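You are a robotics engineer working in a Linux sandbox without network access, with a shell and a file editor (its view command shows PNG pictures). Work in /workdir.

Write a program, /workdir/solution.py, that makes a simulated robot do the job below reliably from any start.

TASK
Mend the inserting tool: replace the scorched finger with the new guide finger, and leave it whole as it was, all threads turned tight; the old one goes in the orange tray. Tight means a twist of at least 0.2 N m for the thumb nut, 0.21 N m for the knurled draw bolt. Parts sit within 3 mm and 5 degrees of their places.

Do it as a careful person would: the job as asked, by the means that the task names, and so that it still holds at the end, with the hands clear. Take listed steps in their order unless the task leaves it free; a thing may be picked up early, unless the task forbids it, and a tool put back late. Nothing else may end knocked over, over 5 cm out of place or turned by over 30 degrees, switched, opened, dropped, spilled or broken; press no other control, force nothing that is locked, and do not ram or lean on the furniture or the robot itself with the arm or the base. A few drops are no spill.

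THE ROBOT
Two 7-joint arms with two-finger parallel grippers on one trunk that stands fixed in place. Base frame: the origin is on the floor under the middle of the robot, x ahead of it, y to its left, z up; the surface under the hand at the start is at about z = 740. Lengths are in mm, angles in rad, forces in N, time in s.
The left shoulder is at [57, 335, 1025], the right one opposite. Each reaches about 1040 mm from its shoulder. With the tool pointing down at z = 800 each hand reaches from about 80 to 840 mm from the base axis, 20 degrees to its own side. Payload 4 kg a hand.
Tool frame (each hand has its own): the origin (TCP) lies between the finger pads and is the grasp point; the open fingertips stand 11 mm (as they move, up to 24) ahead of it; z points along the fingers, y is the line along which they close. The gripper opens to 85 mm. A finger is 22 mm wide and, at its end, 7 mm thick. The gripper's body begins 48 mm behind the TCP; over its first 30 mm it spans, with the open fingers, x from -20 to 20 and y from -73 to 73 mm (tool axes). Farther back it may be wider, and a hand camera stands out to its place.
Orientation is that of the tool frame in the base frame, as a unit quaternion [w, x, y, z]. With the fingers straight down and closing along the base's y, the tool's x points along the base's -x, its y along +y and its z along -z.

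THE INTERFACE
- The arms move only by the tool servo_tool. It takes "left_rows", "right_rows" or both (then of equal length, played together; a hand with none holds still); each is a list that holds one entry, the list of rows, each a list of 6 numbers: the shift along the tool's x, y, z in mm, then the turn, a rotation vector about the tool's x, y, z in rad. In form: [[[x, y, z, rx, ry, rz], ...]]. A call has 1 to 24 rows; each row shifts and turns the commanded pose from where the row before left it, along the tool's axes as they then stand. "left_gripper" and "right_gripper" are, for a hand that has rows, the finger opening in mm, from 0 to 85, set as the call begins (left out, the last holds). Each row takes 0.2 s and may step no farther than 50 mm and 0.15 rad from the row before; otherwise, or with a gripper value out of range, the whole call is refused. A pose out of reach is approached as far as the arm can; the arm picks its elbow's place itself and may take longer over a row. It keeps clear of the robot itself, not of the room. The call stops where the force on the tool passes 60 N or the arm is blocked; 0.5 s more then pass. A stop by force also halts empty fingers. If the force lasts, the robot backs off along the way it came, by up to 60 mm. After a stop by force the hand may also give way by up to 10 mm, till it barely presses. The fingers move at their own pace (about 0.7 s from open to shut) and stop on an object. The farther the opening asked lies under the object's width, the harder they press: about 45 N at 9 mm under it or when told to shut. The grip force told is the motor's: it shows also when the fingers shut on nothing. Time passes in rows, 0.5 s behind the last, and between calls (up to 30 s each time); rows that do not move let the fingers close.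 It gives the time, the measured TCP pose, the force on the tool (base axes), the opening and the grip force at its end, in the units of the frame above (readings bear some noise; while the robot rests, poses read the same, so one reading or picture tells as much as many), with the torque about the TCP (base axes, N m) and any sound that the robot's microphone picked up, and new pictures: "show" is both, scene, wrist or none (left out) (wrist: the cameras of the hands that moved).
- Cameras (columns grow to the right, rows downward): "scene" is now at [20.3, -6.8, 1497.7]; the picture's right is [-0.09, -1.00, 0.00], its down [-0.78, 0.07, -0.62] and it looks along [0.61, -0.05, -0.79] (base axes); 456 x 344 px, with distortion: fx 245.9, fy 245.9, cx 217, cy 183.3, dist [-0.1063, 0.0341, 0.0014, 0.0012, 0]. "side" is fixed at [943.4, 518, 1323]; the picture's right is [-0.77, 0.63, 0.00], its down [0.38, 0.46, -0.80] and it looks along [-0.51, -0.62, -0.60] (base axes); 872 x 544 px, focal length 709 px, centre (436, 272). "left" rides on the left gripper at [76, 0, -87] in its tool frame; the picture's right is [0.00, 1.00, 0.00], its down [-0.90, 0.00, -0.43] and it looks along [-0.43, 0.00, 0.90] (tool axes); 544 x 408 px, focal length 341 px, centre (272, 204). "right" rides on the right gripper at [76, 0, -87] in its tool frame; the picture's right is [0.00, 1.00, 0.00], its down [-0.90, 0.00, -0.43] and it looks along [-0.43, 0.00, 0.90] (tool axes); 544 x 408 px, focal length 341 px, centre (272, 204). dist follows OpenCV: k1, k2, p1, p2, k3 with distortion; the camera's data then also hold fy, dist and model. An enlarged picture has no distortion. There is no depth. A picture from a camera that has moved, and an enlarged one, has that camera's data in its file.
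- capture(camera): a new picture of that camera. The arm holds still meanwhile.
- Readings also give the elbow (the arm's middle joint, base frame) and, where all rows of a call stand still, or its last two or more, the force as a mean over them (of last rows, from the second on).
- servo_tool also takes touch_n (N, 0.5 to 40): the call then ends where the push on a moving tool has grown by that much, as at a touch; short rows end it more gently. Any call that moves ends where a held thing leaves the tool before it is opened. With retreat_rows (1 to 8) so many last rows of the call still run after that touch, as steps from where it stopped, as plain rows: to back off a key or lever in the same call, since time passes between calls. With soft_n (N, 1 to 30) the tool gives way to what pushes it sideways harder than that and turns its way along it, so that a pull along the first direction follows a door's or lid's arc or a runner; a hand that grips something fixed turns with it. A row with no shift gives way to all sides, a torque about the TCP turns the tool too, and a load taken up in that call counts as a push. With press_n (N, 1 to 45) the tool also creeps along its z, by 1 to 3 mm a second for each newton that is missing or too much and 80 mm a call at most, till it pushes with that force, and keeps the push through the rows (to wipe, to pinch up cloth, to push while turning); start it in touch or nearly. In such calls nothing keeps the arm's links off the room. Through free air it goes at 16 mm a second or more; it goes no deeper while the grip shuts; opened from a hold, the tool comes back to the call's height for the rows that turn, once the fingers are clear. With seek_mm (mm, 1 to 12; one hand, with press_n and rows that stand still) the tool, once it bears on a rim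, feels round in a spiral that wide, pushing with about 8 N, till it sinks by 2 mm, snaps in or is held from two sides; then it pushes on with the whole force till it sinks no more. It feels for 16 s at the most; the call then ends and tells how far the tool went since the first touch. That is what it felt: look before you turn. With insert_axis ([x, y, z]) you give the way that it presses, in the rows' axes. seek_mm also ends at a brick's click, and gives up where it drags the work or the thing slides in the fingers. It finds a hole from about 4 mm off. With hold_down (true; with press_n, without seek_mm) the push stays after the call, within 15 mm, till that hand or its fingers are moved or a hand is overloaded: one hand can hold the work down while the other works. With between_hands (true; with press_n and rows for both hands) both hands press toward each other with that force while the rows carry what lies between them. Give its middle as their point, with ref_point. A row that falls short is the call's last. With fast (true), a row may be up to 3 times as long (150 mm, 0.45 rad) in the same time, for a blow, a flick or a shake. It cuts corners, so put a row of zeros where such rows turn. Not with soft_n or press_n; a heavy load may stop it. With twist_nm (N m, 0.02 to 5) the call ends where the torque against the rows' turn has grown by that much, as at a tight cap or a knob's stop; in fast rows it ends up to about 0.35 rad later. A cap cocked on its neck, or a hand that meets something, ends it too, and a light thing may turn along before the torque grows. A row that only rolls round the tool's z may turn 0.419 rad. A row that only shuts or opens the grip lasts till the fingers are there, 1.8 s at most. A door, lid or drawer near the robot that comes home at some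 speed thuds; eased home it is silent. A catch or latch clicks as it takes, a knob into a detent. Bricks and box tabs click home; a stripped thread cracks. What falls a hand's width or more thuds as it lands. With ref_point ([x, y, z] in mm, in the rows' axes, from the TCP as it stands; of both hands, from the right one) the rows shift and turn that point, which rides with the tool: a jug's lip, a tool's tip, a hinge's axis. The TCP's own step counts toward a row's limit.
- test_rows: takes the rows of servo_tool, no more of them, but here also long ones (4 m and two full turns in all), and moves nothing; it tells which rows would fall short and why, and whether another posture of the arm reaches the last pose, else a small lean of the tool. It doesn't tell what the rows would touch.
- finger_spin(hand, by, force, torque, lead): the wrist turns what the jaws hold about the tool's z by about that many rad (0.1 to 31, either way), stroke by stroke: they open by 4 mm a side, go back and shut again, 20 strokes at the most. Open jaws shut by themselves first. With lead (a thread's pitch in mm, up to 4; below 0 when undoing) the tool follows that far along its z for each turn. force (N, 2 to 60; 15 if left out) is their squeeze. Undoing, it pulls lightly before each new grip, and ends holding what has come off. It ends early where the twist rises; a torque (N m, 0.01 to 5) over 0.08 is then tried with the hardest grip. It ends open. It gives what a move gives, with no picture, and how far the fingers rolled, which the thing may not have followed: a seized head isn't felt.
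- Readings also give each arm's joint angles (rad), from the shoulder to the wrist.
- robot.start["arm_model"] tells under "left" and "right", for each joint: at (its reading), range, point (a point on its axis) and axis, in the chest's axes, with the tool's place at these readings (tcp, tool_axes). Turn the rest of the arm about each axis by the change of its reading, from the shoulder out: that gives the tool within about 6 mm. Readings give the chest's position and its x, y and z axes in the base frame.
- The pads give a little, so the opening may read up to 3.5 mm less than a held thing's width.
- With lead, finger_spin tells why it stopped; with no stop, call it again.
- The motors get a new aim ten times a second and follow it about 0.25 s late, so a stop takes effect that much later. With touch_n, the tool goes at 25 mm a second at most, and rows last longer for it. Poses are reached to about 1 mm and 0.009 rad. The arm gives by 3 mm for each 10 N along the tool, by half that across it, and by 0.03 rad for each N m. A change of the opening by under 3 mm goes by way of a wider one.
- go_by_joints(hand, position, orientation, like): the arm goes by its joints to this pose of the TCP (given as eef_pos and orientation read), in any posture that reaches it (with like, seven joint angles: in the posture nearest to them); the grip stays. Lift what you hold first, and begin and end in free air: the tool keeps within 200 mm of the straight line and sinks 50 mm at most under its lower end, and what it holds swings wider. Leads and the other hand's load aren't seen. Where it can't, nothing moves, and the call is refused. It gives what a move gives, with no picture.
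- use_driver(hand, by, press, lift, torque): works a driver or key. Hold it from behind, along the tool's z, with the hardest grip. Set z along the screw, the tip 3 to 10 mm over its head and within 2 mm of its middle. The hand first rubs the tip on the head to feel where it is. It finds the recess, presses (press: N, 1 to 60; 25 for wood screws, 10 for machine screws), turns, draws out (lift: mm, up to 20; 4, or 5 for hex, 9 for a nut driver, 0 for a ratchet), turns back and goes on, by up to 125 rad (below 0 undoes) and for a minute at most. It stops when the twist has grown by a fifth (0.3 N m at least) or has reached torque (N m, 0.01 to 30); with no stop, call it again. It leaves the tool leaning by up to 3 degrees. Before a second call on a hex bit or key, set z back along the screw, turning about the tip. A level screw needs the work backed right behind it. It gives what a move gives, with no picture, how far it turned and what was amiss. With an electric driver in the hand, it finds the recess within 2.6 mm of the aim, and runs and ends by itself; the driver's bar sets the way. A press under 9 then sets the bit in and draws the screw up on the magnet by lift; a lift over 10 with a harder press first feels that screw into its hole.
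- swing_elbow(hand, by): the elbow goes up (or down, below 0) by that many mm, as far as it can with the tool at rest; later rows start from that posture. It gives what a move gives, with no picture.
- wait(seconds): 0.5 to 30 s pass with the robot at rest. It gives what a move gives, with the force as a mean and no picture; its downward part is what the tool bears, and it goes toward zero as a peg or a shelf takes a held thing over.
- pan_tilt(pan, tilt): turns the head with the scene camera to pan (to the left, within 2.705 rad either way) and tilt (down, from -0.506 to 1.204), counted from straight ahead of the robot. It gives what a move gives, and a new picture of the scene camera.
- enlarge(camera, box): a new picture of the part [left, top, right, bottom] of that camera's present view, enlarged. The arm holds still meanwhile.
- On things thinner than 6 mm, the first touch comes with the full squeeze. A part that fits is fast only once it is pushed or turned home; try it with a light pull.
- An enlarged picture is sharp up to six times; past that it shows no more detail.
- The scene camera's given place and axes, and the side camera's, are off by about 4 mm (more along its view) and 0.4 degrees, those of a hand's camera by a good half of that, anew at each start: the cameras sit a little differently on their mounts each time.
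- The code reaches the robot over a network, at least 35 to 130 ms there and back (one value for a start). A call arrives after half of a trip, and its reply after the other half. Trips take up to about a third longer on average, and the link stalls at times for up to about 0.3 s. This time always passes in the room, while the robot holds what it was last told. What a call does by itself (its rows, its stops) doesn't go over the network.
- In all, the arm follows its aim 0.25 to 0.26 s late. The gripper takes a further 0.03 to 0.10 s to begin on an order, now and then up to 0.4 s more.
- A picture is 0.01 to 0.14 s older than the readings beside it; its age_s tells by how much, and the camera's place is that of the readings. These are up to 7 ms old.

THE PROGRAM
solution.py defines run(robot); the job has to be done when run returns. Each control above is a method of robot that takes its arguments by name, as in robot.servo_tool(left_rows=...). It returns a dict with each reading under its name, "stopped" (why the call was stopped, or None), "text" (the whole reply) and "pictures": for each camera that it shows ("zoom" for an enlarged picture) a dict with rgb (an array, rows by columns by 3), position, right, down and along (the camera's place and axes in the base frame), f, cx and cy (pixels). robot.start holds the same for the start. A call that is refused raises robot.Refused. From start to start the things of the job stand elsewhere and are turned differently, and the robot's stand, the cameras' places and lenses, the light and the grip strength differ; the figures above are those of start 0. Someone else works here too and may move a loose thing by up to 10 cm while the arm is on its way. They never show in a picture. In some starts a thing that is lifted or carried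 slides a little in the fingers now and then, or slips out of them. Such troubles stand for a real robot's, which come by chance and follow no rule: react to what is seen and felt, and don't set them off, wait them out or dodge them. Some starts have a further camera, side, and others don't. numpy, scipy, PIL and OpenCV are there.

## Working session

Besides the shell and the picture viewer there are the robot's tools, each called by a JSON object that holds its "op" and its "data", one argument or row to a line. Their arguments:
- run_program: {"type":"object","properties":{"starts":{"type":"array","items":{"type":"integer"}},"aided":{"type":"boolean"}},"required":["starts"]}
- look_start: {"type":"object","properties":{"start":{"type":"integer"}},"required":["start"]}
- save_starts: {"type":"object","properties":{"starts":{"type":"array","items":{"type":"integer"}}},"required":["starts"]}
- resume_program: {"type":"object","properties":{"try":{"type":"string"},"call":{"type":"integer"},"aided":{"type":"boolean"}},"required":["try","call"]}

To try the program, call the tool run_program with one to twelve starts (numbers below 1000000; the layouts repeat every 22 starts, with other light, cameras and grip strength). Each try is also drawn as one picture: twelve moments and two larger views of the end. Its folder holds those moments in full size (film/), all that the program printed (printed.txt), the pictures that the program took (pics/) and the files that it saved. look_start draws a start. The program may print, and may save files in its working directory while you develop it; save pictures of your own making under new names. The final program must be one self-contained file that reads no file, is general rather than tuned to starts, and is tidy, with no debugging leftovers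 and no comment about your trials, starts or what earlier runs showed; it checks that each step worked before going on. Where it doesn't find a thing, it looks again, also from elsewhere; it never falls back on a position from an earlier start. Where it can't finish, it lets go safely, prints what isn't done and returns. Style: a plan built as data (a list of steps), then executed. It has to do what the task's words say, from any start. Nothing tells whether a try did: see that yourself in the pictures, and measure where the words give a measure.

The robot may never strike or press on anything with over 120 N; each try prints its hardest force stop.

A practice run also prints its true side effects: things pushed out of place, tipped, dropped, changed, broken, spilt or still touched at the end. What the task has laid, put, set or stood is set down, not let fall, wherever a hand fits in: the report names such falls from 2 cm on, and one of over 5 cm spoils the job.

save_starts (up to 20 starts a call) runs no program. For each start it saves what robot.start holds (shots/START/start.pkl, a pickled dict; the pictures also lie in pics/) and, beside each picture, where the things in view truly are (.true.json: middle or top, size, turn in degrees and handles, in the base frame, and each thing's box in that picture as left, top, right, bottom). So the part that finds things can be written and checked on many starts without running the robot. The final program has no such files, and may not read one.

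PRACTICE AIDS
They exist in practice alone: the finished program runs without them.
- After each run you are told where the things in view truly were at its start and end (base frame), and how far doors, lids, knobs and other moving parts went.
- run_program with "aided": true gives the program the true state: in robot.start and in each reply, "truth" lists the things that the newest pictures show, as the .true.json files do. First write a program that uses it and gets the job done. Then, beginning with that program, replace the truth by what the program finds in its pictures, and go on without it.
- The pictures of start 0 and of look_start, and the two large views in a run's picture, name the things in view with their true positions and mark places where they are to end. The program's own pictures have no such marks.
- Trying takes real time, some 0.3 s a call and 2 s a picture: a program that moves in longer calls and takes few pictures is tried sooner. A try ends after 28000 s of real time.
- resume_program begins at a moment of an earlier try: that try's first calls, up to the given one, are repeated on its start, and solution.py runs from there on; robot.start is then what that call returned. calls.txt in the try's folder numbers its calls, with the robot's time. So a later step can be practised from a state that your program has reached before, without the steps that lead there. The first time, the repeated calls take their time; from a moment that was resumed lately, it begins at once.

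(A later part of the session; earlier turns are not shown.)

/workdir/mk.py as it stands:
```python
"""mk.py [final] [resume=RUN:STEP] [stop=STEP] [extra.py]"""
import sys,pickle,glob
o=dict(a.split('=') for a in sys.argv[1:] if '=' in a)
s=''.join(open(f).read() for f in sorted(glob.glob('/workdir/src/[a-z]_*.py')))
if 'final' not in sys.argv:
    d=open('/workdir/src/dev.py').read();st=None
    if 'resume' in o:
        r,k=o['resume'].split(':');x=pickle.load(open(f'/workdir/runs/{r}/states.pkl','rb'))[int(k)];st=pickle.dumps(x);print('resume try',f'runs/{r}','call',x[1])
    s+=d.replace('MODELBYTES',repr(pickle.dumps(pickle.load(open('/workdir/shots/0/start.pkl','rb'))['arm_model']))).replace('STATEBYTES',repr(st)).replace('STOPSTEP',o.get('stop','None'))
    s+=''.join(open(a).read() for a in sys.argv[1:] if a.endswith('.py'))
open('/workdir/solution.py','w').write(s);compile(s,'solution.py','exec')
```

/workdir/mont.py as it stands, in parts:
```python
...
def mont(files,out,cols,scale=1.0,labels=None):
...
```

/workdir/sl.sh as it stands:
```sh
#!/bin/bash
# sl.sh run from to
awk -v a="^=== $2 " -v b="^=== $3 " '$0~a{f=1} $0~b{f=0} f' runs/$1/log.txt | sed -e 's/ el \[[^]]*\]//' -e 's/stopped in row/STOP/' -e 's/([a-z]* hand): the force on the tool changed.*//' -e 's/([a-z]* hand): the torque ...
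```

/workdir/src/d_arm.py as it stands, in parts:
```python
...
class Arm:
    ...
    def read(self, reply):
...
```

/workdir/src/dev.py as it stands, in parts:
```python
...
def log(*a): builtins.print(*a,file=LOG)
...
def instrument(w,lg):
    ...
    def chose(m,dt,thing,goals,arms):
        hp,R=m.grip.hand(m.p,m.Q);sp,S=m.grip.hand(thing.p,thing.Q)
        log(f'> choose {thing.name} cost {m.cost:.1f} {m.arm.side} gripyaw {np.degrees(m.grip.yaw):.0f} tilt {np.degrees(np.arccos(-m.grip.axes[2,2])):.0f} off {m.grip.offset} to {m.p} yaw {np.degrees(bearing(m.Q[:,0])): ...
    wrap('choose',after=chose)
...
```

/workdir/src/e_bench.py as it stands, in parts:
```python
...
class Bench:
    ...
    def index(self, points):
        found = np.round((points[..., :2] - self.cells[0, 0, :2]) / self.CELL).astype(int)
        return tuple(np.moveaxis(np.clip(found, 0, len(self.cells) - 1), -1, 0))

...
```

```bash
cd /workdir && sed -i 's/np.arccos(-m.grip.axes\[2,2\])/np.arccos(min(1,-m.grip.axes[2,2]))/' src/dev.py && python3 mk.py && cat > mockall.sh <<'E'
#!/bin/bash
seq 0 21 | OMP_NUM_THREADS=1 xargs -P2 -I{} sh -c "python3 mock.py {} $* > mockout/{}.txt 2>&1"
for i in $(seq 0 21); do echo "$i: $(tail -4 mockout/$i.txt | cut -c1-150 | tr '\n' '|')"; done
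E
chmod +x mockall.sh; time ./mockall.sh; grep -h "choose" mockout/{0,4,20,21}/log.txt | awk '{print}' | cut -c1-190 | sed -n 1,200p | awk '{for(i=1;i<=NF;i++) if($i=="cost" && $(i+1)>4.5) print}'
```

```text
0: done 784.0 440 {'draw bolt': 32, 'first nut': 41, 'second nut': 41}|layout 0 OK|
1: done 777.6 440 {'draw bolt': 32, 'first nut': 41, 'second nut': 41}|layout 1 OK|
2: done 774.2 437 {'draw bolt': 32, 'first nut': 41, 'second nut': 41}|layout 2 OK|
3: done 772.6 433 {'draw bolt': 32, 'first nut': 41, 'second nut': 41}|layout 3 OK|
4: done 781.2 439 {'draw bolt': 32, 'first nut': 41, 'second nut': 41}|layout 4 OK|
5: done 782.0 439 {'draw bolt': 32, 'first nut': 41, 'second nut': 41}|layout 5 OK|
6: done 784.2 442 {'draw bolt': 32, 'first nut': 41, 'second nut': 41}|layout 6 OK|
7: done 814.8 449 {'draw bolt': 32, 'first nut': 41, 'second nut': 41}|layout 7 OK|
8: done 823.6 452 {'draw bolt': 32, 'first nut': 41, 'second nut': 41}|layout 8 OK|
9: done 787.4 438 {'draw bolt': 32, 'first nut': 41, 'second nut': 41}|layout 9 OK|
10: done 787.0 438 {'draw bolt': 32, 'first nut': 41, 'second nut': 41}|layout 10 OK|
11: done 786.6 438 {'draw bolt': 32, 'first nut': 41, 'second nut': 41}|layout 11 OK|
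12: done 787.2 438 {'draw bolt': 32, 'first nut': 41, 'second nut': 41}|layout 12 OK|
13: done 771.4 434 {'draw bolt': 32, 'first nut': 41, 'second nut': 41}|layout 13 OK|
14: done 786.8 438 {'draw bolt': 32, 'first nut': 41, 'second nut': 41}|layout 14 OK|
15: done 773.8 435 {'draw bolt': 32, 'first nut': 41, 'second nut': 41}|layout 15 OK|
16: done 787.6 438 {'draw bolt': 32, 'first nut': 41, 'second nut': 41}|layout 16 OK|
17: done 792.6 441 {'draw bolt': 32, 'first nut': 41, 'second nut': 41}|layout 17 OK|
18: done 785.2 439 {'draw bolt': 32, 'first nut': 41, 'second nut': 41}|layout 18 OK|
19: done 784.6 440 {'draw bolt': 32, 'first nut': 41, 'second nut': 41}|layout 19 OK|
20: done 810.6 448 {'draw bolt': 32, 'first nut': 41, 'second nut': 41}|layout 20 OK|
21: done 770.8 437 {'draw bolt': 32, 'first nut': 41, 'second nut': 41}|layout 21 OK|
> choose draw bolt cost 4.6 left gripyaw 165 tilt 55 off [ 14.2  -3.8 100.3] to [459.9 179.2 743.5] yaw -56 tilt 82 posture [119.4   1.3   2.1] [211.4   1.   -1. ] 0.4s
> choose draw bolt cost 4.6 left gripyaw 225 tilt 55 off [ 10.4  10.4 100.3] to [552.1 115.7 743.6] yaw 7 tilt 82 posture [83.7  1.1  1.9] [64.8  1.5  0.6] 0.2s
> choose new finger cost 8.3 right gripyaw 90 tilt 12 off [-0.  -3.  76.2] to [687.7 110.  759. ] yaw -30 tilt 0 posture [54.   1.1  0.5] [20.2  1.3 -0.4] 0.0s
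> choose new finger cost 5.8 right gripyaw 90 tilt 12 off [-0.  -3.  76.2] to [687.7 110.  759. ] yaw -30 tilt 0 posture [53.5  1.1  0.5] [20.2  1.3 -0.4] 0.0s
> choose draw bolt cost 4.8 right gripyaw 255 tilt 55 off [ -3.8 -14.2 100.3] to [ 814.1 -309.   743.5] yaw 62 tilt 82 posture [115.9   1.3   1.1] [170.9   0.7   1.6] 0.2s
> choose scorched finger cost 4.6 right gripyaw -90 tilt 6 off [ 0.  -1.5 76.4] to [ 445.1 -320.   747.4] yaw -158 tilt 52 posture [90.4  1.3  0.6] [182.1   1.3  -2.5] 0.5s
> choose scorched finger cost 4.6 right gripyaw -90 tilt 6 off [ 0.  -1.5 76.4] to [ 445.1 -320.   747.4] yaw -158 tilt 52 posture [90.4  1.3  0.6] [182.1   1.3  -2.5] 0.5s
real	3m25.468s
user	6m26.669s
sys	0m11.165s
```

{"op": "run_program", "data": {
  "starts": [23,24,26,27,29,41,42,43],
  "aided": true
}}

```text
start 23: the program ran to its end; ended at 527 s after 252 calls; force stops 0; side effects: it worn is still touched; picture: runs/031_start23/film.png
truly, at the start (base frame, mm): guide finger middle [555.0, 30.0, 797.0], turned -90.0 degrees; guide finger middle [555.0, 70.0, 797.0], turned 90.0 degrees; guide finger middle [615.0, -160.0, 783.0], turned -90.0 degrees; guide finger middle [538.0, 40.0, 797.0], turned -150.0 degrees; clamp ring middle [555.0, 50.0, 784.0], turned -90.0 degrees; bronze stripper middle [555.0, 50.0, 814.0], turned -90.0 degrees; guide cap middle [555.0, 50.0, 839.0], turned -90.0 degrees; thumb nut middle [555.0, 112.0, 798.0], turned -90.0 degrees; thumb nut middle [555.0, -12.0, 799.0], turned -90.0 degrees; knurled draw bolt middle [555.0, 50.0, 818.0], turned -90.0 degrees; scorched finger middle [538.0, 60.0, 797.0], turned 150.0 degrees; orange tray top [500.0, -93.0, 744.0], turned -10.0 degrees; orange tray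 middle [500.0, -93.0, 755.0], turned -10.0 degrees
truly, at the end (base frame, mm): guide finger middle [555.0, 30.0, 797.0], turned -90.0 degrees; guide finger middle [572.0, 40.0, 797.0], turned -30.0 degrees; guide finger middle [572.0, 60.0, 797.0], turned 30.0 degrees; guide finger middle [555.0, 70.0, 797.0], turned 90.0 degrees; guide finger middle [615.0, -160.0, 783.0], turned -90.0 degrees; guide finger middle [538.0, 40.0, 797.0], turned -150.0 degrees; clamp ring middle [583.0, 315.0, 746.0], turned -30.0 degrees; bronze stripper middle [643.0, -64.0, 776.0], turned -137.0 degrees; guide cap middle [402.0, 36.0, 750.0], turned -90.0 degrees; thumb nut middle [582.0, 196.0, 748.0], turned 80.0 degrees; thumb nut middle [463.0, -225.0, 748.0], turned 33.0 degrees; knurled draw bolt middle [486.0, 210.0, 749.0], turned -85.0 degrees; scorched finger middle [499.0, -94.0, 908.0], turned 110.0 degrees; orange tray top [500.0, -93.0, 744.0], turned -10.0 degrees; orange tray middle [500.0, -93.0, 755.0], turned -10.0 degrees; inserting tool leaflet middle [776.0, 27.0, 873.0], turned -78.0 degrees
the place for the scorched finger is not as it was; choosing anew
the place for the scorched finger is not as it was; choosing anew
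the place for the scorched finger is not as it was; choosing anew
the place for the scorched finger is not as it was; choosing anew
the place for the scorched finger is not as it was; choosing anew
FAILED step 12 discard ['scorched finger'] call 252: Trouble the scorched finger could not be set down

start 24: the program ran to its end; ended at 964 s after 488 calls; force stops 0; side effects: none; picture: runs/031_start24/film.png
truly, at the start (base frame, mm): guide finger middle [455.0, 630.0, 797.0], turned -90.0 degrees; guide finger middle [472.0, 640.0, 797.0], turned -30.0 degrees; guide finger middle [472.0, 660.0, 797.0], turned 30.0 degrees; guide finger middle [455.0, 670.0, 797.0], turned 90.0 degrees; guide finger middle [515.0, 440.0, 783.0], turned -90.0 degrees; guide finger middle [437.0, 640.0, 797.0], turned -150.0 degrees; clamp ring middle [455.0, 650.0, 784.0], turned -90.0 degrees; bronze stripper middle [455.0, 650.0, 814.0], turned -90.0 degrees; guide cap middle [455.0, 650.0, 839.0], turned -90.0 degrees; thumb nut middle [455.0, 712.0, 798.0], turned -90.0 degrees; thumb nut middle [455.0, 588.0, 799.0], turned -90.0 degrees; knurled draw bolt middle [455.0, 650.0, 818.0], turned -90.0 degrees; scorched finger middle [437.0, 660.0, 797.0], turned 150.0 degrees; orange tray top [385.0, 330.0, 744.0], turned -90.0 degrees; orange tray middle [385.0, 330.0, 755.0], turned -90.0 degrees; inserting tool leaflet middle [722.0, 699.0, 873.0], turned -96.0 degrees
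truly, at the end (base frame, mm): guide finger middle [472.0, 640.0, 797.0], turned -30.0 degrees; guide finger middle [472.0, 660.0, 797.0], turned 30.0 degrees; guide finger middle [455.0, 671.0, 797.0], turned 90.0 degrees; guide finger middle [437.0, 660.0, 797.0], turned 150.0 degrees; guide finger middle [437.0, 640.0, 797.0], turned -150.0 degrees; clamp ring middle [454.0, 651.0, 784.0], turned -90.0 degrees; bronze stripper middle [455.0, 651.0, 814.0], turned -89.0 degrees; guide cap middle [455.0, 651.0, 839.0], turned -90.0 degrees; thumb nut middle [455.0, 712.0, 798.0], turned 110.0 degrees; thumb nut middle [455.0, 588.0, 798.0], turned 53.0 degrees; knurled draw bolt middle [455.0, 650.0, 818.0], turned -5.0 degrees; scorched finger middle [384.0, 326.0, 747.0], turned -23.0 degrees; orange tray top [385.0, 330.0, 744.0], turned -90.0 degrees; orange tray middle [385.0, 330.0, 755.0], turned -90.0 degrees
the place for the guide cap is not as it was; choosing anew
the place for the guide cap is not as it was; choosing anew
the place for the guide cap is not as it was; choosing anew
the place for the clamp ring is not as it was; choosing anew
done 964.2 488 {'draw bolt': 28, 'first nut': 41, 'second nut': 41}

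start 26: the program ran to its end; ended at 484 s after 209 calls; force stops 0; side effects: none; picture: runs/031_start26/film.png
truly, at the start (base frame, mm): guide finger middle [696.0, 53.0, 797.0], turned -135.0 degrees; guide finger middle [716.0, 48.0, 797.0], turned -75.0 degrees; guide finger middle [605.0, -124.0, 783.0], turned -135.0 degrees; guide finger middle [691.0, 72.0, 797.0], turned 165.0 degrees; clamp ring middle [711.0, 67.0, 784.0], turned -135.0 degrees; bronze stripper middle [711.0, 67.0, 814.0], turned -135.0 degrees; guide cap middle [711.0, 67.0, 839.0], turned -135.0 degrees; thumb nut middle [755.0, 111.0, 798.0], turned -135.0 degrees; thumb nut middle [667.0, 23.0, 799.0], turned -135.0 degrees; knurled draw bolt middle [711.0, 67.0, 818.0], turned -135.0 degrees; scorched finger middle [705.0, 86.0, 797.0], turned 105.0 degrees; orange tray top [435.0, -110.0, 744.0], turned -135.0 degrees; orange tray middle [435.0, -110.0, 755.0], turned -135.0 degrees
truly, at the end (base frame, mm): guide finger middle [697.0, 53.0, 797.0], turned -135.0 degrees; guide finger middle [716.0, 48.0, 797.0], turned -75.0 degrees; guide finger middle [730.0, 62.0, 797.0], turned -15.0 degrees; guide finger middle [725.0, 81.0, 797.0], turned 45.0 degrees; guide finger middle [605.0, -124.0, 783.0], turned -135.0 degrees; guide finger middle [691.0, 72.0, 797.0], turned 165.0 degrees; clamp ring middle [711.0, 67.0, 784.0], turned -135.0 degrees; bronze stripper middle [674.0, -66.0, 776.0], turned -176.0 degrees; guide cap middle [794.0, 393.0, 750.0], turned -135.0 degrees; thumb nut middle [513.0, 134.0, 748.0], turned 0.0 degrees; thumb nut middle [594.0, -42.0, 748.0], turned -33.0 degrees; knurled draw bolt middle [591.0, 175.0,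 749.0], turned 151.0 degrees; scorched finger middle [705.0, 86.0, 797.0], turned 105.0 degrees; orange tray top [435.0, -110.0, 744.0], turned -135.0 degrees; orange tray middle [435.0, -110.0, 755.0], turned -135.0 degrees; inserting tool leaflet middle [939.0, 36.0, 873.0], turned -130.0 degrees
the place for the guide cap is not as it was; choosing anew
the place for the guide cap is not as it was; choosing anew
the place for the guide cap is not as it was; choosing anew
the first nut slipped out of the hand; trying again
FAILED step 10 set_aside ['clamp ring'] call 209: Trouble neither hand can move the clamp ring there

start 27: the program ran to its end; ended at 501 s after 209 calls; force stops 0; side effects: it ring is still touched; picture: runs/031_start27/film.png
truly, at the start (base frame, mm): guide finger middle [696.0, 53.0, 797.0], turned -135.0 degrees; guide finger middle [730.0, 62.0, 797.0], turned -15.0 degrees; guide finger middle [725.0, 81.0, 797.0], turned 45.0 degrees; guide finger middle [605.0, -124.0, 783.0], turned -135.0 degrees; guide finger middle [691.0, 72.0, 797.0], turned 165.0 degrees; clamp ring middle [711.0, 67.0, 784.0], turned -135.0 degrees; bronze stripper middle [711.0, 67.0, 814.0], turned -135.0 degrees; guide cap middle [711.0, 67.0, 839.0], turned -135.0 degrees; thumb nut middle [755.0, 111.0, 798.0], turned -135.0 degrees; thumb nut middle [667.0, 23.0, 799.0], turned -135.0 degrees; knurled draw bolt middle [711.0, 67.0, 818.0], turned -135.0 degrees; scorched finger middle [705.0, 86.0, 797.0], turned 105.0 degrees; orange tray top [435.0, -110.0, 744.0], turned -135.0 degrees; orange tray middle [435.0, -110.0, 755.0], turned -135.0 degrees; inserting tool leaflet middle [870.0, -103.0, 873.0], turned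 -145.0 degrees
truly, at the end (base frame, mm): guide finger middle [697.0, 53.0, 797.0], turned -135.0 degrees; guide finger middle [716.0, 48.0, 797.0], turned -75.0 degrees; guide finger middle [730.0, 62.0, 797.0], turned -15.0 degrees; guide finger middle [725.0, 81.0, 797.0], turned 45.0 degrees; guide finger middle [692.0, 72.0, 797.0], turned 165.0 degrees; clamp ring middle [548.0, -221.0, 785.0], turned -15.0 degrees; bronze stripper middle [588.0, 178.0, 776.0], turned -136.0 degrees; guide cap middle [669.0, 238.0, 750.0], turned -135.0 degrees; thumb nut middle [770.0, 317.0, 748.0], turned 76.0 degrees; thumb nut middle [569.0, -43.0, 748.0], turned -12.0 degrees; knurled draw bolt middle [546.0, 77.0, 749.0], turned 1.0 degrees; scorched finger middle [706.0, 86.0, 797.0], turned 105.0 degrees; orange tray top [435.0, -110.0, 744.0], turned -135.0 degrees; orange tray middle [435.0, -110.0, 755.0], turned -135.0 degrees; inserting tool leaflet middle [870.0, -103.0, 873.0], turned -145.0 degrees
the place for the second nut is not as it was; choosing anew
the clamp ring slipped out of the hand; trying again
the place for the clamp ring is not as it was; choosing anew
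FAILED step 10 set_aside ['clamp ring'] call 209: Trouble the left hand did not get to [ 549. -222.  794.]: out of reach

start 29: the program ran to its end; ended at 1092 s after 525 calls; force stops 0; side effects: none; picture: runs/031_start29/film.png
truly, at the start (base frame, mm): guide finger middle [655.0, 30.0, 797.0], turned -90.0 degrees; guide finger middle [672.0, 40.0, 797.0], turned -30.0 degrees; guide finger middle [655.0, 70.0, 797.0], turned 90.0 degrees; guide finger middle [715.0, -160.0, 783.0], turned -90.0 degrees; guide finger middle [638.0, 40.0, 797.0], turned -150.0 degrees; clamp ring middle [655.0, 50.0, 784.0], turned -90.0 degrees; bronze stripper middle [655.0, 50.0, 814.0], turned -90.0 degrees; guide cap middle [655.0, 50.0, 839.0], turned -90.0 degrees; thumb nut middle [655.0, 112.0, 798.0], turned -90.0 degrees; thumb nut middle [655.0, -12.0, 799.0], turned -90.0 degrees; knurled draw bolt middle [655.0, 50.0, 818.0], turned -90.0 degrees; scorched finger middle [638.0, 60.0, 797.0], turned 150.0 degrees; orange tray top [582.0, -88.0, 744.0], turned -21.0 degrees; orange tray middle [582.0, -88.0, 755.0], turned -21.0 degrees
truly, at the end (base frame, mm): guide finger middle [655.0, 30.0, 797.0], turned -90.0 degrees; guide finger middle [672.0, 40.0, 797.0], turned -30.0 degrees; guide finger middle [637.0, 60.0, 797.0], turned 150.0 degrees; guide finger middle [637.0, 40.0, 797.0], turned -150.0 degrees; clamp ring middle [654.0, 50.0, 784.0], turned -90.0 degrees; bronze stripper middle [655.0, 50.0, 814.0], turned -91.0 degrees; guide cap middle [655.0, 50.0, 839.0], turned -90.0 degrees; thumb nut middle [655.0, 112.0, 798.0], turned 150.0 degrees; thumb nut middle [655.0, -12.0, 798.0], turned 84.0 degrees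; knurled draw bolt middle [655.0, 50.0, 818.0], turned 4.0 degrees; scorched finger middle [584.0, -95.0, 747.0], turned 180.0 degrees; orange tray top [582.0, -88.0, 744.0], turned -21.0 degrees
done 1091.9 525 {'draw bolt': 28, 'first nut': 41, 'second nut': 41}

start 41: the program ran to its end; ended at 1026 s after 506 calls; force stops 0; side effects: none; picture: runs/031_start41/film.png
truly, at the start (base frame, mm): guide finger middle [555.0, 30.0, 797.0], turned -90.0 degrees; guide finger middle [572.0, 40.0, 797.0], turned -30.0 degrees; guide finger middle [572.0, 60.0, 797.0], turned 30.0 degrees; guide finger middle [555.0, 70.0, 797.0], turned 90.0 degrees; guide finger middle [615.0, -160.0, 783.0], turned -90.0 degrees; guide finger middle [538.0, 40.0, 797.0], turned -150.0 degrees; clamp ring middle [555.0, 50.0, 784.0], turned -90.0 degrees; bronze stripper middle [555.0, 50.0, 814.0], turned -90.0 degrees; guide cap middle [555.0, 50.0, 839.0], turned -90.0 degrees; thumb nut middle [555.0, 112.0, 798.0], turned -90.0 degrees; thumb nut middle [555.0, -12.0, 799.0], turned -90.0 degrees; knurled draw bolt middle [555.0, 50.0, 818.0], turned -90.0 degrees; scorched finger middle [538.0, 60.0, 797.0], turned 150.0 degrees; orange tray top [610.0, -259.0, 746.0], turned 98.0 degrees; orange tray middle [610.0, -260.0, 757.0], turned 98.0 degrees
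truly, at the end (base frame, mm): clamp ring middle [555.0, 50.0, 784.0], turned -91.0 degrees; bronze stripper middle [555.0, 50.0, 814.0], turned -88.0 degrees; guide cap middle [555.0, 50.0, 839.0], turned -90.0 degrees; thumb nut middle [555.0, 112.0, 798.0], turned 137.0 degrees; thumb nut middle [555.0, -12.0, 798.0], turned 49.0 degrees; knurled draw bolt middle [555.0, 50.0, 818.0], turned -5.0 degrees; scorched finger middle [615.0, -260.0, 749.0], turned -89.0 degrees; orange tray top [610.0, -259.0, 746.0], turned 98.0 degrees; through screw middle [515.0, 607.0, 784.0], turned -90.0 degrees; through screw middle [515.0, 633.0, 784.0], turned -90.0 degrees; cross screwdriver middle [420.0, 740.0, 755.0], turned 86.0 degrees
done 1025.8 506 {'draw bolt': 28, 'first nut': 41, 'second nut': 41}

start 42: the program ran to its end; ended at 601 s after 276 calls; force stops 0; side effects: it ring is still touched; picture: runs/031_start42/film.png
truly, at the start (base frame, mm): guide finger middle [705.0, 80.0, 797.0], turned -90.0 degrees; guide finger middle [722.0, 90.0, 797.0], turned -30.0 degrees; guide finger middle [705.0, 120.0, 797.0], turned 90.0 degrees; guide finger middle [765.0, -110.0, 783.0], turned -90.0 degrees; guide finger middle [688.0, 90.0, 797.0], turned -150.0 degrees; clamp ring middle [705.0, 100.0, 784.0], turned -90.0 degrees; bronze stripper middle [705.0, 100.0, 814.0], turned -90.0 degrees; guide cap middle [705.0, 100.0, 839.0], turned -90.0 degrees; thumb nut middle [705.0, 162.0, 798.0], turned -90.0 degrees; thumb nut middle [705.0, 38.0, 799.0], turned -90.0 degrees; knurled draw bolt middle [705.0, 100.0, 818.0], turned -90.0 degrees; scorched finger middle [688.0, 110.0, 797.0], turned 150.0 degrees; orange tray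 top [770.0, -207.0, 747.0], turned 82.0 degrees
truly, at the end (base frame, mm): guide finger middle [705.0, 80.0, 797.0], turned -90.0 degrees; guide finger middle [722.0, 90.0, 797.0], turned -30.0 degrees; guide finger middle [722.0, 110.0, 797.0], turned 30.0 degrees; guide finger middle [705.0, 120.0, 797.0], turned 90.0 degrees; guide finger middle [688.0, 110.0, 797.0], turned -30.0 degrees; guide finger middle [688.0, 90.0, 797.0], turned -150.0 degrees; clamp ring middle [696.0, 139.0, 852.0], turned -76.0 degrees; bronze stripper middle [754.0, 279.0, 776.0], turned -91.0 degrees; guide cap middle [573.0, -22.0, 750.0], turned -90.0 degrees; thumb nut middle [692.0, 238.0, 748.0], turned 81.0 degrees; thumb nut middle [654.0, -41.0, 748.0], turned 36.0 degrees; knurled draw bolt middle [592.0, 218.0, 749.0], turned 159.0 degrees; scorched finger middle [775.0, -211.0, 750.0], turned -90.0 degrees; orange tray top [770.0, -207.0, 747.0], turned 82.0 degrees; inserting tool leaflet middle [982.0, 76.0, 873.0], turned -94.0 degrees; orange tray middle [770.0, -208.0, 758.0], turned 82.0 degrees
FAILED step 14 fit ['clamp ring'] call 276: Trouble the left hand did not get to [704.  99. 869.]: out of reach

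start 43: the program ran to its end; ended at 598 s after 309 calls; force stops 0; side effects: none; picture: runs/031_start43/film.png
truly, at the start (base frame, mm): guide finger middle [630.0, -405.0, 797.0], turned 180.0 degrees; guide finger middle [640.0, -422.0, 797.0], turned -120.0 degrees; guide finger middle [660.0, -422.0, 797.0], turned -60.0 degrees; guide finger middle [670.0, -405.0, 797.0], turned 0.0 degrees; guide finger middle [440.0, -465.0, 783.0], turned 180.0 degrees; guide finger middle [640.0, -388.0, 797.0], turned 120.0 degrees; clamp ring middle [650.0, -405.0, 784.0], turned 180.0 degrees; bronze stripper middle [650.0, -405.0, 814.0], turned -180.0 degrees; guide cap middle [650.0, -405.0, 839.0], turned 180.0 degrees; thumb nut middle [712.0, -405.0, 798.0], turned 180.0 degrees; thumb nut middle [588.0, -405.0, 799.0], turned -180.0 degrees; knurled draw bolt middle [650.0, -405.0, 818.0], turned 180.0 degrees; scorched finger middle [660.0, -388.0, 797.0], turned 60.0 degrees; orange tray top [460.0, -356.0, 744.0], turned -17.0 degrees; inserting tool leaflet middle [710.0, -649.0, 873.0], turned -175.0 degrees; orange tray middle [460.0, -356.0, 755.0], turned -17.0 degrees
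truly, at the end (base frame, mm): guide finger middle [630.0, -405.0, 797.0], turned 180.0 degrees; guide finger middle [640.0, -422.0, 797.0], turned -120.0 degrees; guide finger middle [660.0, -422.0, 797.0], turned -60.0 degrees; guide finger middle [670.0, -405.0, 797.0], turned 0.0 degrees; guide finger middle [660.0, -388.0, 797.0], turned 60.0 degrees; guide finger middle [640.0, -388.0, 797.0], turned 120.0 degrees; clamp ring middle [650.0, -404.0, 784.0], turned 180.0 degrees; bronze stripper middle [541.0, -498.0, 776.0], turned 134.0 degrees; guide cap middle [582.0, -257.0, 750.0], turned -180.0 degrees; thumb nut middle [726.0, -514.0, 748.0], turned -6.0 degrees; thumb nut middle [663.0, -257.0, 748.0], turned -14.0 degrees; knurled draw bolt middle [762.0, -298.0, 749.0], turned 26.0 degrees; scorched finger middle [460.0, -354.0, 748.0], turned -68.0 degrees; orange tray top [460.0, -356.0, 744.0], turned -17.0 degrees; inserting tool leaflet middle [801.0, -632.0, 873.0], turned 177.0 degrees; orange tray middle [460.0, -356.0, 755.0], turned -17.0 degrees
the place for the clamp ring is not as it was; choosing anew
the hand met something over the second nut; trying again
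the hand met something over the second nut; trying again
the hand met something over the second nut; trying again
the hand met something over the second nut; trying again
the hand met something over the second nut; trying again
FAILED step 15 fit ['second nut'] call 309: Trouble the second nut could not be moved
```

```bash
cd /workdir; ./sl.sh 031_start23 12 13 | head -50; echo; ./sl.sh 031_start26 4 5
```

```text
=== 12 discard ['scorched finger'] call 223 t=485.2
> choose scorched finger cost 3.5 left gripyaw 90 tilt 6 off [ 0.   1.5 76.4] to [ 473.9 -119.9  744.3] yaw 135 tilt 52 posture [172.3   1.    1.2] [72.5  1.4  2.1] 0.9s
  #224 [487.6] l rows=6 gripp=85.0: [498.  -94.4 945.2] lean [0.1 0.2] y-160 F [ 0.5 -0.6  0.1] T 0.0 op 84.9 0 j7 2.1
  #225 capture left None
> fit ['TRAY'] score 0.86 support 0.96 [501.7 -92.5 737.4] moved [ 0.2 -0.2  0. ]
> fit ['TRAY'] score 0.86 support 0.97 [501.7 -92.5 737.4] moved [-2.3 -0.2  0.1]
> fit ['TRAY'] score 0.86 support 0.94 [501.7 -92.5 737.4] moved [ 0.2 -2.7  0.1]
> fit ['TRAY'] score 0.86 support 0.94 [501.7 -92.5 737.4] moved [ 2.7 -0.2  0.1]
> fit ['TRAY'] score 0.86 support 0.97 [501.7 -92.5 737.4] moved [0.2 2.3 0. ]
> located tray [501.7 -92.5 737.4] TRUE-belief [-1.7 -0.5  2.6] at [500.0, -93.0, 755.0] yaw -10.0 (belief 170) tilt 0
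> choose scorched finger cost 3.6 left gripyaw 90 tilt 0 off [ 0.   0.  76.5] to [ 474.1 -120.1  744.4] yaw 135 tilt 52 posture [172.6   1.    1.3] [62.1  1.4  2.1] 0.6s
> choose scorched finger cost 3.6 left gripyaw 90 tilt 0 off [ 0.   0.  76.5] to [ 474.1 -120.1  744.4] yaw 135 tilt 52 posture [172.6   1.    1.3] [62.1  1.4  2.1] 0.6s
  #226 capture side None
> take scorched finger tool TRUE-belief [-0.8 -0.3  0.3] at [538.0, 60.0, 797.0] yaw 150.0 (belief 150) tilt 0
  #227 [490.9] l rows=7 gripp=14.0: [538.7  60.  869.1] lean [-0.3 -0. ] y-120 F [-0.4  0.   0.3] T -0.04 op 14.2 0 j7 1.7
  #228 [492.9] l rows=7 touch=5: [537.7  60.4 833.4] lean [-0.2  0. ] y-120 F [ 0.3 -0.5  0.2] T -0.03 op 14.2 0 j7 1.7
  #229 [493.9] l rows=2: [539.4  60.1 834.4] lean [-0.2  0. ] y-120 F [-1.  -0.1  0.5] T 0.0 op 14.2 0 j7 1.7
  #230 [494.9] l rows=1 gripp=0.0: [539.   60.3 834.4] lean [-0.4  0.2] y-120 F [-0.8  0.6 -0. ] T -0.01 op 4.8 36 j7 1.7
  #231 [498.6] l rows=15 touch=8: [539.   59.9 905.1] lean [0.1 0.1] y-120 F [-0.1 -0.2  0.4] T -0.02 op 4.8 35 j7 1.7
> taken scorched finger TRUE-belief [ 0.1 -0.8  0.6] at [539.0, 59.0, 868.0] yaw 150.0 (belief 150) tilt 0
> choose scorched finger cost 2.8 left gripyaw 90 tilt 0 off [-0.1 -0.2 76.5] to [ 474.1 -120.1  744.4] yaw 135 tilt 52 posture [153.7   1.2   1.3] [61.5  1.4  2.1] 0.3s
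  #232 [500.0] l rows=2: [539.7  59.9 931.9] lean [0.1 0.1] y-120 F [-0.1 -0.1 -0.2] T 0.03 op 4.8 35 j7 1.7
  #233 [503.4] l rows=14: [515.9 -77.6 826.1] lean [-32.  -31.8] y-135 F [ 0.2 -0.8 -0.3] T 0.0 op 4.8 35 j7 2.2
  #234 capture left None
!! the place for the scorched finger is not as it was; choosing anew
  #235 [505.9] l rows=9: [498.4 -92.2 945.2] lean [ 0.1 -0.1] y-160 F [ 0.4 -0.3 -0.5] T -0.01 op 4.8 35 j7 2.1
  #236 capture left None
> fit ['TRAY'] score 0.79 support 0.94 [501.8 -92.5 737.3] moved [-2.7 -1.1 -0.1]
> fit ['TRAY'] score 0.79 support 0.95 [501.8 -92.5 737.3] moved [-5.2 -1.1 -0.1]
> fit ['TRAY'] score 0.79 support 0.94 [501.8 -92.5 737.3] moved [-2.7 -3.6 -0.1]
> fit ['TRAY'] score 0.79 support 0.94 [501.8 -92.5 737.3] moved [-0.2 -1.1 -0.1]
> fit ['TRAY'] score 0.79 support 0.94 [501.8 -92.5 737.3] moved [-2.7  1.4 -0.1]
> located tray [501.8 -92.5 737.3] TRUE-belief [-1.8 -0.5  2.7] at [500.0, -93.0, 755.0] yaw -10.0 (belief 170) tilt 0
> choose scorched finger cost 2.8 left gripyaw 90 tilt 0 off [-0.1 -0.2 76.5] to [ 474.2 -120.1  744.3] yaw 135 tilt 52 posture [85.3  1.4  1.8] [61.3  1.4  2.1] 0.1s
  #237 [508.6] l rows=9: [516.9 -76.9 826.1] lean [-32.  -31.8] y-135 F [ 0.5  0.4 -0.8] T 0.0 op 4.8 35 j7 2.2
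  #238 capture left None
!! the place for the scorched finger is not as it was; choosing anew
  #239 [511.2] l rows=9: [498.8 -93.7 945.9] lean [0.3 0.1] y-160 F [-0.1  0.3 -0.7] T -0.02 op 4.8 35 j7 2.1
  #240 capture left None
> fit ['TRAY'] score 0.79 support 0.93 [501.6 -92.6 737.1] moved [-0.3 -0.2 -0.2]
> fit ['TRAY'] score 0.79 support 0.92 [501.6 -92.6 737.1] moved [-2.8 -0.2 -0.1]
> fit ['TRAY'] score 0.79 support 0.96 [501.5 -92.6 737.1] moved [-0.3 -2.7 -0.1]
> fit ['TRAY'] score 0.79 support 0.93 [501.6 -92.6 737.1] moved [ 2.2 -0.2 -0.2]
> fit ['TRAY'] score 0.79 support 0.95 [501.5 -92.6 737.1] moved [-0.3  2.3 -0.1]
> located tray [501.5 -92.6 737.1] TRUE-belief [-1.5 -0.4  2.9] at [500.0, -93.0, 755.0] yaw -10.0 (belief 170) tilt 0
> choose scorched finger cost 2.8 left gripyaw 90 tilt 0 off [-0.1 -0.2 76.5] to [ 474.  -120.2  744.1] yaw 135 tilt 52 posture [84.   1.4  1.8] [61.5  1.4  2.1] 0.1s
  #241 [513.9] l rows=9: [516.5 -76.9 825.8] lean [-32. -32.] y-135 F [ 0.4 -0.3  0.1] T 0.01 op 4.8 35 j7 2.2
  #242 capture left None
!! the place for the scorched finger is not as it was; choosing anew
  #243 [516.6] l rows=9: [499.  -94.1 944.9] lean [0.1 0. ] y-160 F [ 0.5  0.3 -0.1] T 0.01 op 4.8 35 j7 2.1

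=== 4 set_aside ['guide cap'] call 71 t=160.5
> choose guide cap cost 2.2 left gripyaw 300 tilt 5 off [-0.6  1.  23.9] to [532.5  13.7 739.1] yaw 45 tilt 0 posture [48.1  1.3 -0.3] [191.1   0.8  -0.8] 0.1s
  #72 capture side None
> take guide cap tool TRUE-belief [1.  0.1 0.7] at [711.0, 67.0, 839.0] yaw -135.0 (belief 45) tilt 0
  #73 [161.8] l rows=2: [617.2 219.8 848. ] lean [-13.1 -22.7] y60 F [ 1.  -0.9  0.3] T 0.01 op 42.4 0 j7 -0.7
  #74 [164.9] l rows=12 gripp=72.0: [708.7  66.8 884.6] lean [ 4.9 -1.1] y-15 F [-0.5  0.2 -0.3] T -0.01 op 72.5 0 j7 -0.0
  #75 [166.8] l rows=7 touch=5: [709.2  67.4 851.5] lean [ 4.8 -1.1] y-15 F [-0.7 -1.1  0.2] T 0.01 op 72.5 0 j7 -0.0
  #76 [168.5] l rows=1 gripp=0.0: [710.4  67.2 852.2] lean [ 4.6 -1.1] y-15 F [ 0.5 -0.   1.5] T 0.04 op 55.8 40 j7 -0.0
  #77 [170.6] l rows=7 touch=8: [709.2  67.1 885.2] lean [ 4.6 -1.1] y-15 F [-0.7  0.7 -0.1] T 0.03 op 55.8 41 j7 -0.0
> taken guide cap TRUE-belief [ 0.1 -0.2  0.7] at [709.0, 67.0, 872.0] yaw -135.0 (belief 45) tilt 1
> choose guide cap cost 1.9 left gripyaw 300 tilt 5 off [ 0.1 -0.2 24.6] to [532.5  13.7 739.1] yaw 45 tilt 0 posture [39.1  1.4 -0.3] [189.4   0.8  -0.8] 0.0s
  #78 [173.7] l rows=12: [534.2  13.2 799.3] lean [ 4.7 -1.3] y-15 F [ 0.  -0.4  0. ] T 0.02 op 55.8 41 j7 -0.1
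  #79 capture left None
!! the place for the guide cap is not as it was; choosing anew
> choose guide cap cost 2.7 left gripyaw 300 tilt 5 off [ 0.1 -0.2 24.6] to [ 532.5 -206.3  739.1] yaw 45 tilt 0 posture [183.5   0.9  -0.7] [40.6  1.2 -0.8] 0.0s
  #80 [176.6] l rows=11: [ 531.2 -205.5  798.9] lean [ 4.7 -1.3] y-15 F [ 0.5 -0.5  0.6] T -0.05 op 55.8 41 j7 -0.5
  #81 capture left None
!! the place for the guide cap is not as it was; choosing anew
> choose guide cap cost 4.5 left gripyaw 300 tilt 5 off [ 0.1 -0.2 24.6] to [712.5 233.7 739.1] yaw 45 tilt 0 posture [38.8  1.3 -0.8] [100.1   1.   -0.1] 0.0s
  #82 [178.7] l rows=4: [ 531.9 -205.9  873.6] lean [ 4.8 -1.2] y-15 F [ 0.3  0.  -1.4] T -0.01 op 55.8 40 j7 -0.5
  #83 [184.2] l rows=24: [714.2 233.9 798.2] lean [ 4.7 -1.3] y-15 F [ 0.5  0.4 -1.1] T 0.0 op 55.8 41 j7 0.3
  #84 [185.0] l rows=1: [714.1 234.1 798. ] lean [ 4.7 -1.3] y-15 F [ 0.1  0.6 -0.7] T 0.01 op 55.8 41 j7 0.3
  #85 capture left None
!! the place for the guide cap is not as it was; choosing anew
> choose guide cap cost 2.5 left gripyaw 300 tilt 5 off [ 0.1 -0.2 24.6] to [792.5 393.7 739.1] yaw 45 tilt 0 posture [94.9  1.  -0.1] [23.2  1.3  0.3] 0.0s
  #86 [187.5] l rows=9: [792.4 394.1 797.1] lean [ 4.7 -1.3] y-15 F [-0.5  0.1  0.5] T -0.02 op 55.8 41 j7 0.4
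  #87 capture left None
> lower TRUE-belief [-0.1 -0.2  0.8] at [792.0, 394.0, 784.0] yaw -135.0 (belief 45) tilt 1
  #88 [189.5] l rows=7 touch=3: [793.  393.4 769.2] lean [ 4.7 -1.3] y-15 F [ 0.8  0.2 -0.2] T 0.02 op 55.8 41 j7 0.5
  #89 [191.2] l rows=7 touch=3: [793.4 392.9 763.7] lean [ 4.8 -1.2] y-15 F [ 0.  -0.2  0.5] T 0.0 op 55.8 41 j7 0.4 STOP 6 
> height 0.0
  #90 [192.2] l rows=1 gripp=72.0: [793.2 392.6 763.2] lean [ 4.8 -1.2] y-15 F [0.1 0.  0.1] T 0.0 op 72.3 0 j7 0.4
  #91 [193.5] l rows=3: [792.6 393.1 799.2] lean [ 4.8 -1.2] y-15 F [0.4 0.4 0.6] T -0.02 op 72.3 0 j7 0.4
> released guide cap TRUE-belief [ 0.8 -0.   0.2] at [794.0, 393.0, 750.0] yaw -135.0 (belief 45) tilt 0
```

```bash
cd /workdir && cat g5.py vlib.py mont.py | head -80; ls runs/031_start26/pics | head -40
```

```text
from vlib import *
def calib(s):
    info=json.loads(open(f'runs/026_start{s}/printed.txt').read().strip().split('\n')[-1])
    fs=[x for x in sorted(glob.glob(f'runs/026_start{s}/pics/*_{info["side"]}.png')) if '/000_' not in x]
    V=[hide_hand(View(load(f))) for f in fs]+[View(load(sorted(glob.glob(f'runs/026_start{s}/pics/*_zoom.png'))[-1]))]
    p,Q=at(info['C'],740),about_z(info['yaw'])
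    def pose_of(x):
        for w in V:w.remount(x[4:])
        return p+x[:3],about_z(x[3])@Q
    x,q=fit_edges(V[:4],TOOL.shape,pose_of,[5,5,2,.05,2,2,2,.005,.005,.005],(9,7,5,3,2,2))
    return V,*pose_of(x),x[4:]
def dims(make,g,cases,spread,reaches=(9,7,5,4,3,2.5,2,2)):
    g=np.array(g,float)
    for reach in reaches:
        K=make(g);A=[];b=[]
        for c in cases:
            v=c[0]
            if c[3] is not None:q,c[1],c[2]=fit_pose([v],K,c[1],c[2],c[3])
            p,Q=c[1:3]
            for i,pc in enumerate(K.shape):
                if not pc.traced:continue
                sh=[Piece(o.points,o.colour,j==i,o.solid) for j,o in enumerate(K.shape)]
                pts,n=v.outline(sh,p,Q)
                if len(pts)<3:continue
                px=v.pixel(pts@Q.T+p);off,w=v.edges(px,n,reach)
                idx=np.argmin(np.linalg.norm(pts[:,None]-pc.points[None],axis=2),1);J=[]
                for k in range(len(g)):
                    h=g.copy();h[k]+=.01;dP=(make(h).shape[i].points-pc.points)[idx]
                    J.append(np.sum((v.pixel((pts+dP)@Q.T+p)-px)*n,1)/.01)
                w=w/(1+(off/(reach/2))**2);A.append(np.array(J).T*w[:,None]);b.append(off*w)
        A=np.concatenate(A);b=np.concatenate(b);g=g+np.linalg.solve(A.T@A+np.eye(len(g))*spread,A.T@b)
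    return g
if __name__=='__main__':
    cases=[];ims=[]
    for s in [0,2,4,7,13,15,21]:
        V,p,Q,m=calib(s);cases.append([V[-1],p+Q@[210,60,0],Q,None]);cases.append([V[5],p+Q@[210,60,0],Q,None])
    def make(g):
        a,b,t,x,r,zb,bx,by,bz,cx,cy,cz=g
        return Kind(fold=2,shape=[*(Piece(block(a-bx/2,b,0,t,s*(a+bx/2)/2),'steel') for s in(-1,1)),*(Piece(drum(r,t,zb,s*x)) for s in(-1,1)),Piece(block(bx,by,0,bz),'cream'),Piece(block(cx,cy,bz,cz),'cream'),*[Piece(q.points+[0,0,4],None,False) for q in FINGER.shape]])
    g=dims(make,[37,22,1.5,26.5,4.5,4.5,31,27,4,21,21,20],cases,3,(12,9,7,5,4,3,2.5,2,2));print(g)
    for c in cases:
        q,p,Q=fit_pose([c[0]],make(g),c[1],c[2]);print(round(q,2),p-c[1],end=' | ')
    mont([draw(c[0],[(make(g).shape[:6]+[q.moved(UP*4,LEVEL) for q in FINGER.shape],c[1],c[2])],2,720) for c in cases[0:12:2]],'v/a.png',3,0.8)
import json,glob,sys,os,time
for _f in('a_geom','b_parts','c_see'):exec(open(f'/workdir/src/{_f}.py').read())
from mont import mont
np.set_printoptions(precision=2,suppress=True,linewidth=200)
def load(f):
    d=json.load(open(f[:-4]+'.json'));d['rgb']=cv2.imread(f)[:,:,::-1].copy()
    for k in('position','right','down','along'):d[k]=np.array(d[k])
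    return d
def hide_hand(v,opening=85):
    o,A=v.given;cam=np.array([[0,1,0],[-.902,0,-.431],[-.431,0,.902]]).T;R=A@cam.T;p=o-R@[76,0,-87]
    P=[Piece(block(*2*(b[3:5]+b[6]),-b[5]-b[6],b[5]+b[6])+b[:3]).moved(p,R) for b in hand_boxes(opening)[:8]]
    v.hidden=v.mask(P,3);return v
def draw(v,items,scale=2,crop=None):
    im=cv2.resize((v.rgb[:,:,::-1]*255*np.where(v.hidden,0.6,1)[...,None]+v.hidden[...,None]*np.array([60,0,0])).clip(0,255).astype(np.uint8),None,fx=scale,fy=scale,interpolation=cv2.INTER_CUBIC)
    allp=[]
    for shape,p,Q in items:
        pts,n=v.outline(shape,p,Q);px=(v.pixel(pts@Q.T+p)+0.5)*scale-0.5;allp.append(px)
        for q in px: cv2.circle(im,(int(round(q[0])),int(round(q[1]))),1 if scale>2 else 0,(0,255,0),-1)
    if crop and len(np.concatenate(allp)):
        c=np.concatenate(allp);c=((c.min(0)+c.max(0))/2).astype(int)
        im=cv2.getRectSubPix(im,(crop,crop),(float(c[0]),float(c[1])))
    return im
def truth(s,name):
    o=[]
    for f in glob.glob(f'/workdir/shots/{s%22}/pics/*.true.json'):
        o+=[t for t in json.load(open(f))['things'] if name in t['name'] and 'centre' in t]
    return o
import sys,cv2,numpy as np
def mont(files,out,cols,scale=1.0,labels=None):
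    ims=[cv2.imread(f) if isinstance(f,str) else f for f in files]
    ims=[cv2.resize(i,None,fx=scale,fy=scale,interpolation=cv2.INTER_AREA if scale<1 else cv2.INTER_CUBIC) for i in ims]
    h=max(i.shape[0] for i in ims);w=max(i.shape[1] for i in ims)
    rows=(len(ims)+cols-1)//cols
    M=np.zeros((rows*h,cols*w,3),np.uint8)
    for k,i in enumerate(ims):
        r,c=divmod(k,cols);M[r*h:r*h+i.shape[0],c*w:c*w+i.shape[1]]=i
        lab=labels[k] if labels else (files[k][-28:] if isinstance(files[k],str) else str(k))
000_left.json
000_left.png
000_right.json
000_right.png
000_scene.json
000_scene.png
000_side.json
000_side.png
007_scene.json
007_scene.png
009_left.json
009_left.png
012_left.json
012_left.png
014_left.json
014_left.png
018_left.json
018_left.png
021_left.json
021_left.png
023_left.json
023_left.png
072_side.json
072_side.png
087_left.json
087_left.png
092_side.json
092_side.png
101_left.json
101_left.png
103_left.json
103_left.png
108_left.json
108_left.png
110_left.json
110_left.png
115_side.json
115_side.png
125_left.json
125_left.png
```

```bash
cd /workdir && for r in 23 24 26 27 43; do echo $r; grep -B1 "is not as it was" runs/031_start$r/log.txt | grep capture | awk '{print $1}' | tr '\n' ' '; echo; ls runs/031_start$r/pics | grep png | grep -v side | cut -c1-3 | tr '\n' ' '; echo; done; sed -n 70,90p runs/031_start26/calls.txt | cut -c1-150
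```

```text
23
#234 #238 #242 #246 #250 
000 000 000 007 009 012 014 018 020 023 081 098 114 179 240 256 263 265 267 277 279 281 283 285 287 289 291 293 295 
24
#73 #75 #77 #209 
000 000 000 005 007 009 012 016 018 021 078 094 097 099 101 118 179 237 250 252 259 262 264 276 282 298 313 381 459 475 492 
26
#79 #81 #85 
000 000 000 007 009 012 014 018 021 023 087 101 103 108 110 125 190 245 
27
#184 #207 
000 000 000 007 009 012 014 018 020 023 076 091 106 166 223 225 248 
43
#205 
000 000 000 006 008 011 013 017 019 022 079 094 112 173 232 246 250 257 259 262 272 279 294 319 327 335 342 349 
70 159.3 s servo_tool
71 160.5 s servo_tool
72 160.7 s capture
73 161.8 s servo_tool
74 164.9 s servo_tool
75 166.8 s servo_tool
76 168.5 s servo_tool
77 170.6 s servo_tool
78 173.7 s servo_tool
79 173.7 s capture
80 176.6 s servo_tool
81 176.7 s capture
82 178.7 s servo_tool
83 184.2 s servo_tool
84 185.0 s servo_tool
85 185.0 s capture
86 187.5 s servo_tool
87 187.5 s capture
88 189.5 s servo_tool
89 191.2 s servo_tool
90 192.2 s servo_tool
```

```bash
cd /workdir && cat > pc.py <<'E'
import re,glob
def pic(run,call):
    L=re.findall(r'#(\d+) (?:capture|enlarge) (\w+)',open(f'/workdir/runs/{run}/log.txt').read())
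    cam=dict(L)[str(call)];k=[int(n) for n,c in L if c==cam].index(call)
    return sorted(f for f in glob.glob(f'/workdir/runs/{run}/pics/*_{cam}.png') if '/000_' not in f)[k]
if __name__=='__main__':
    import sys;from mont import mont
    fs=[pic(a.split(':')[0],int(n)) for a in sys.argv[2:] for n in a.split(':')[1].split(',')]
    mont(fs,'/workdir/v/a.png',int(sys.argv[1]),1)
E
python3 pc.py 3 031_start23:234 031_start24:73,75,209 031_start26:79,81 031_start27:184,207 031_start43:205
```

```text
(no output)
```

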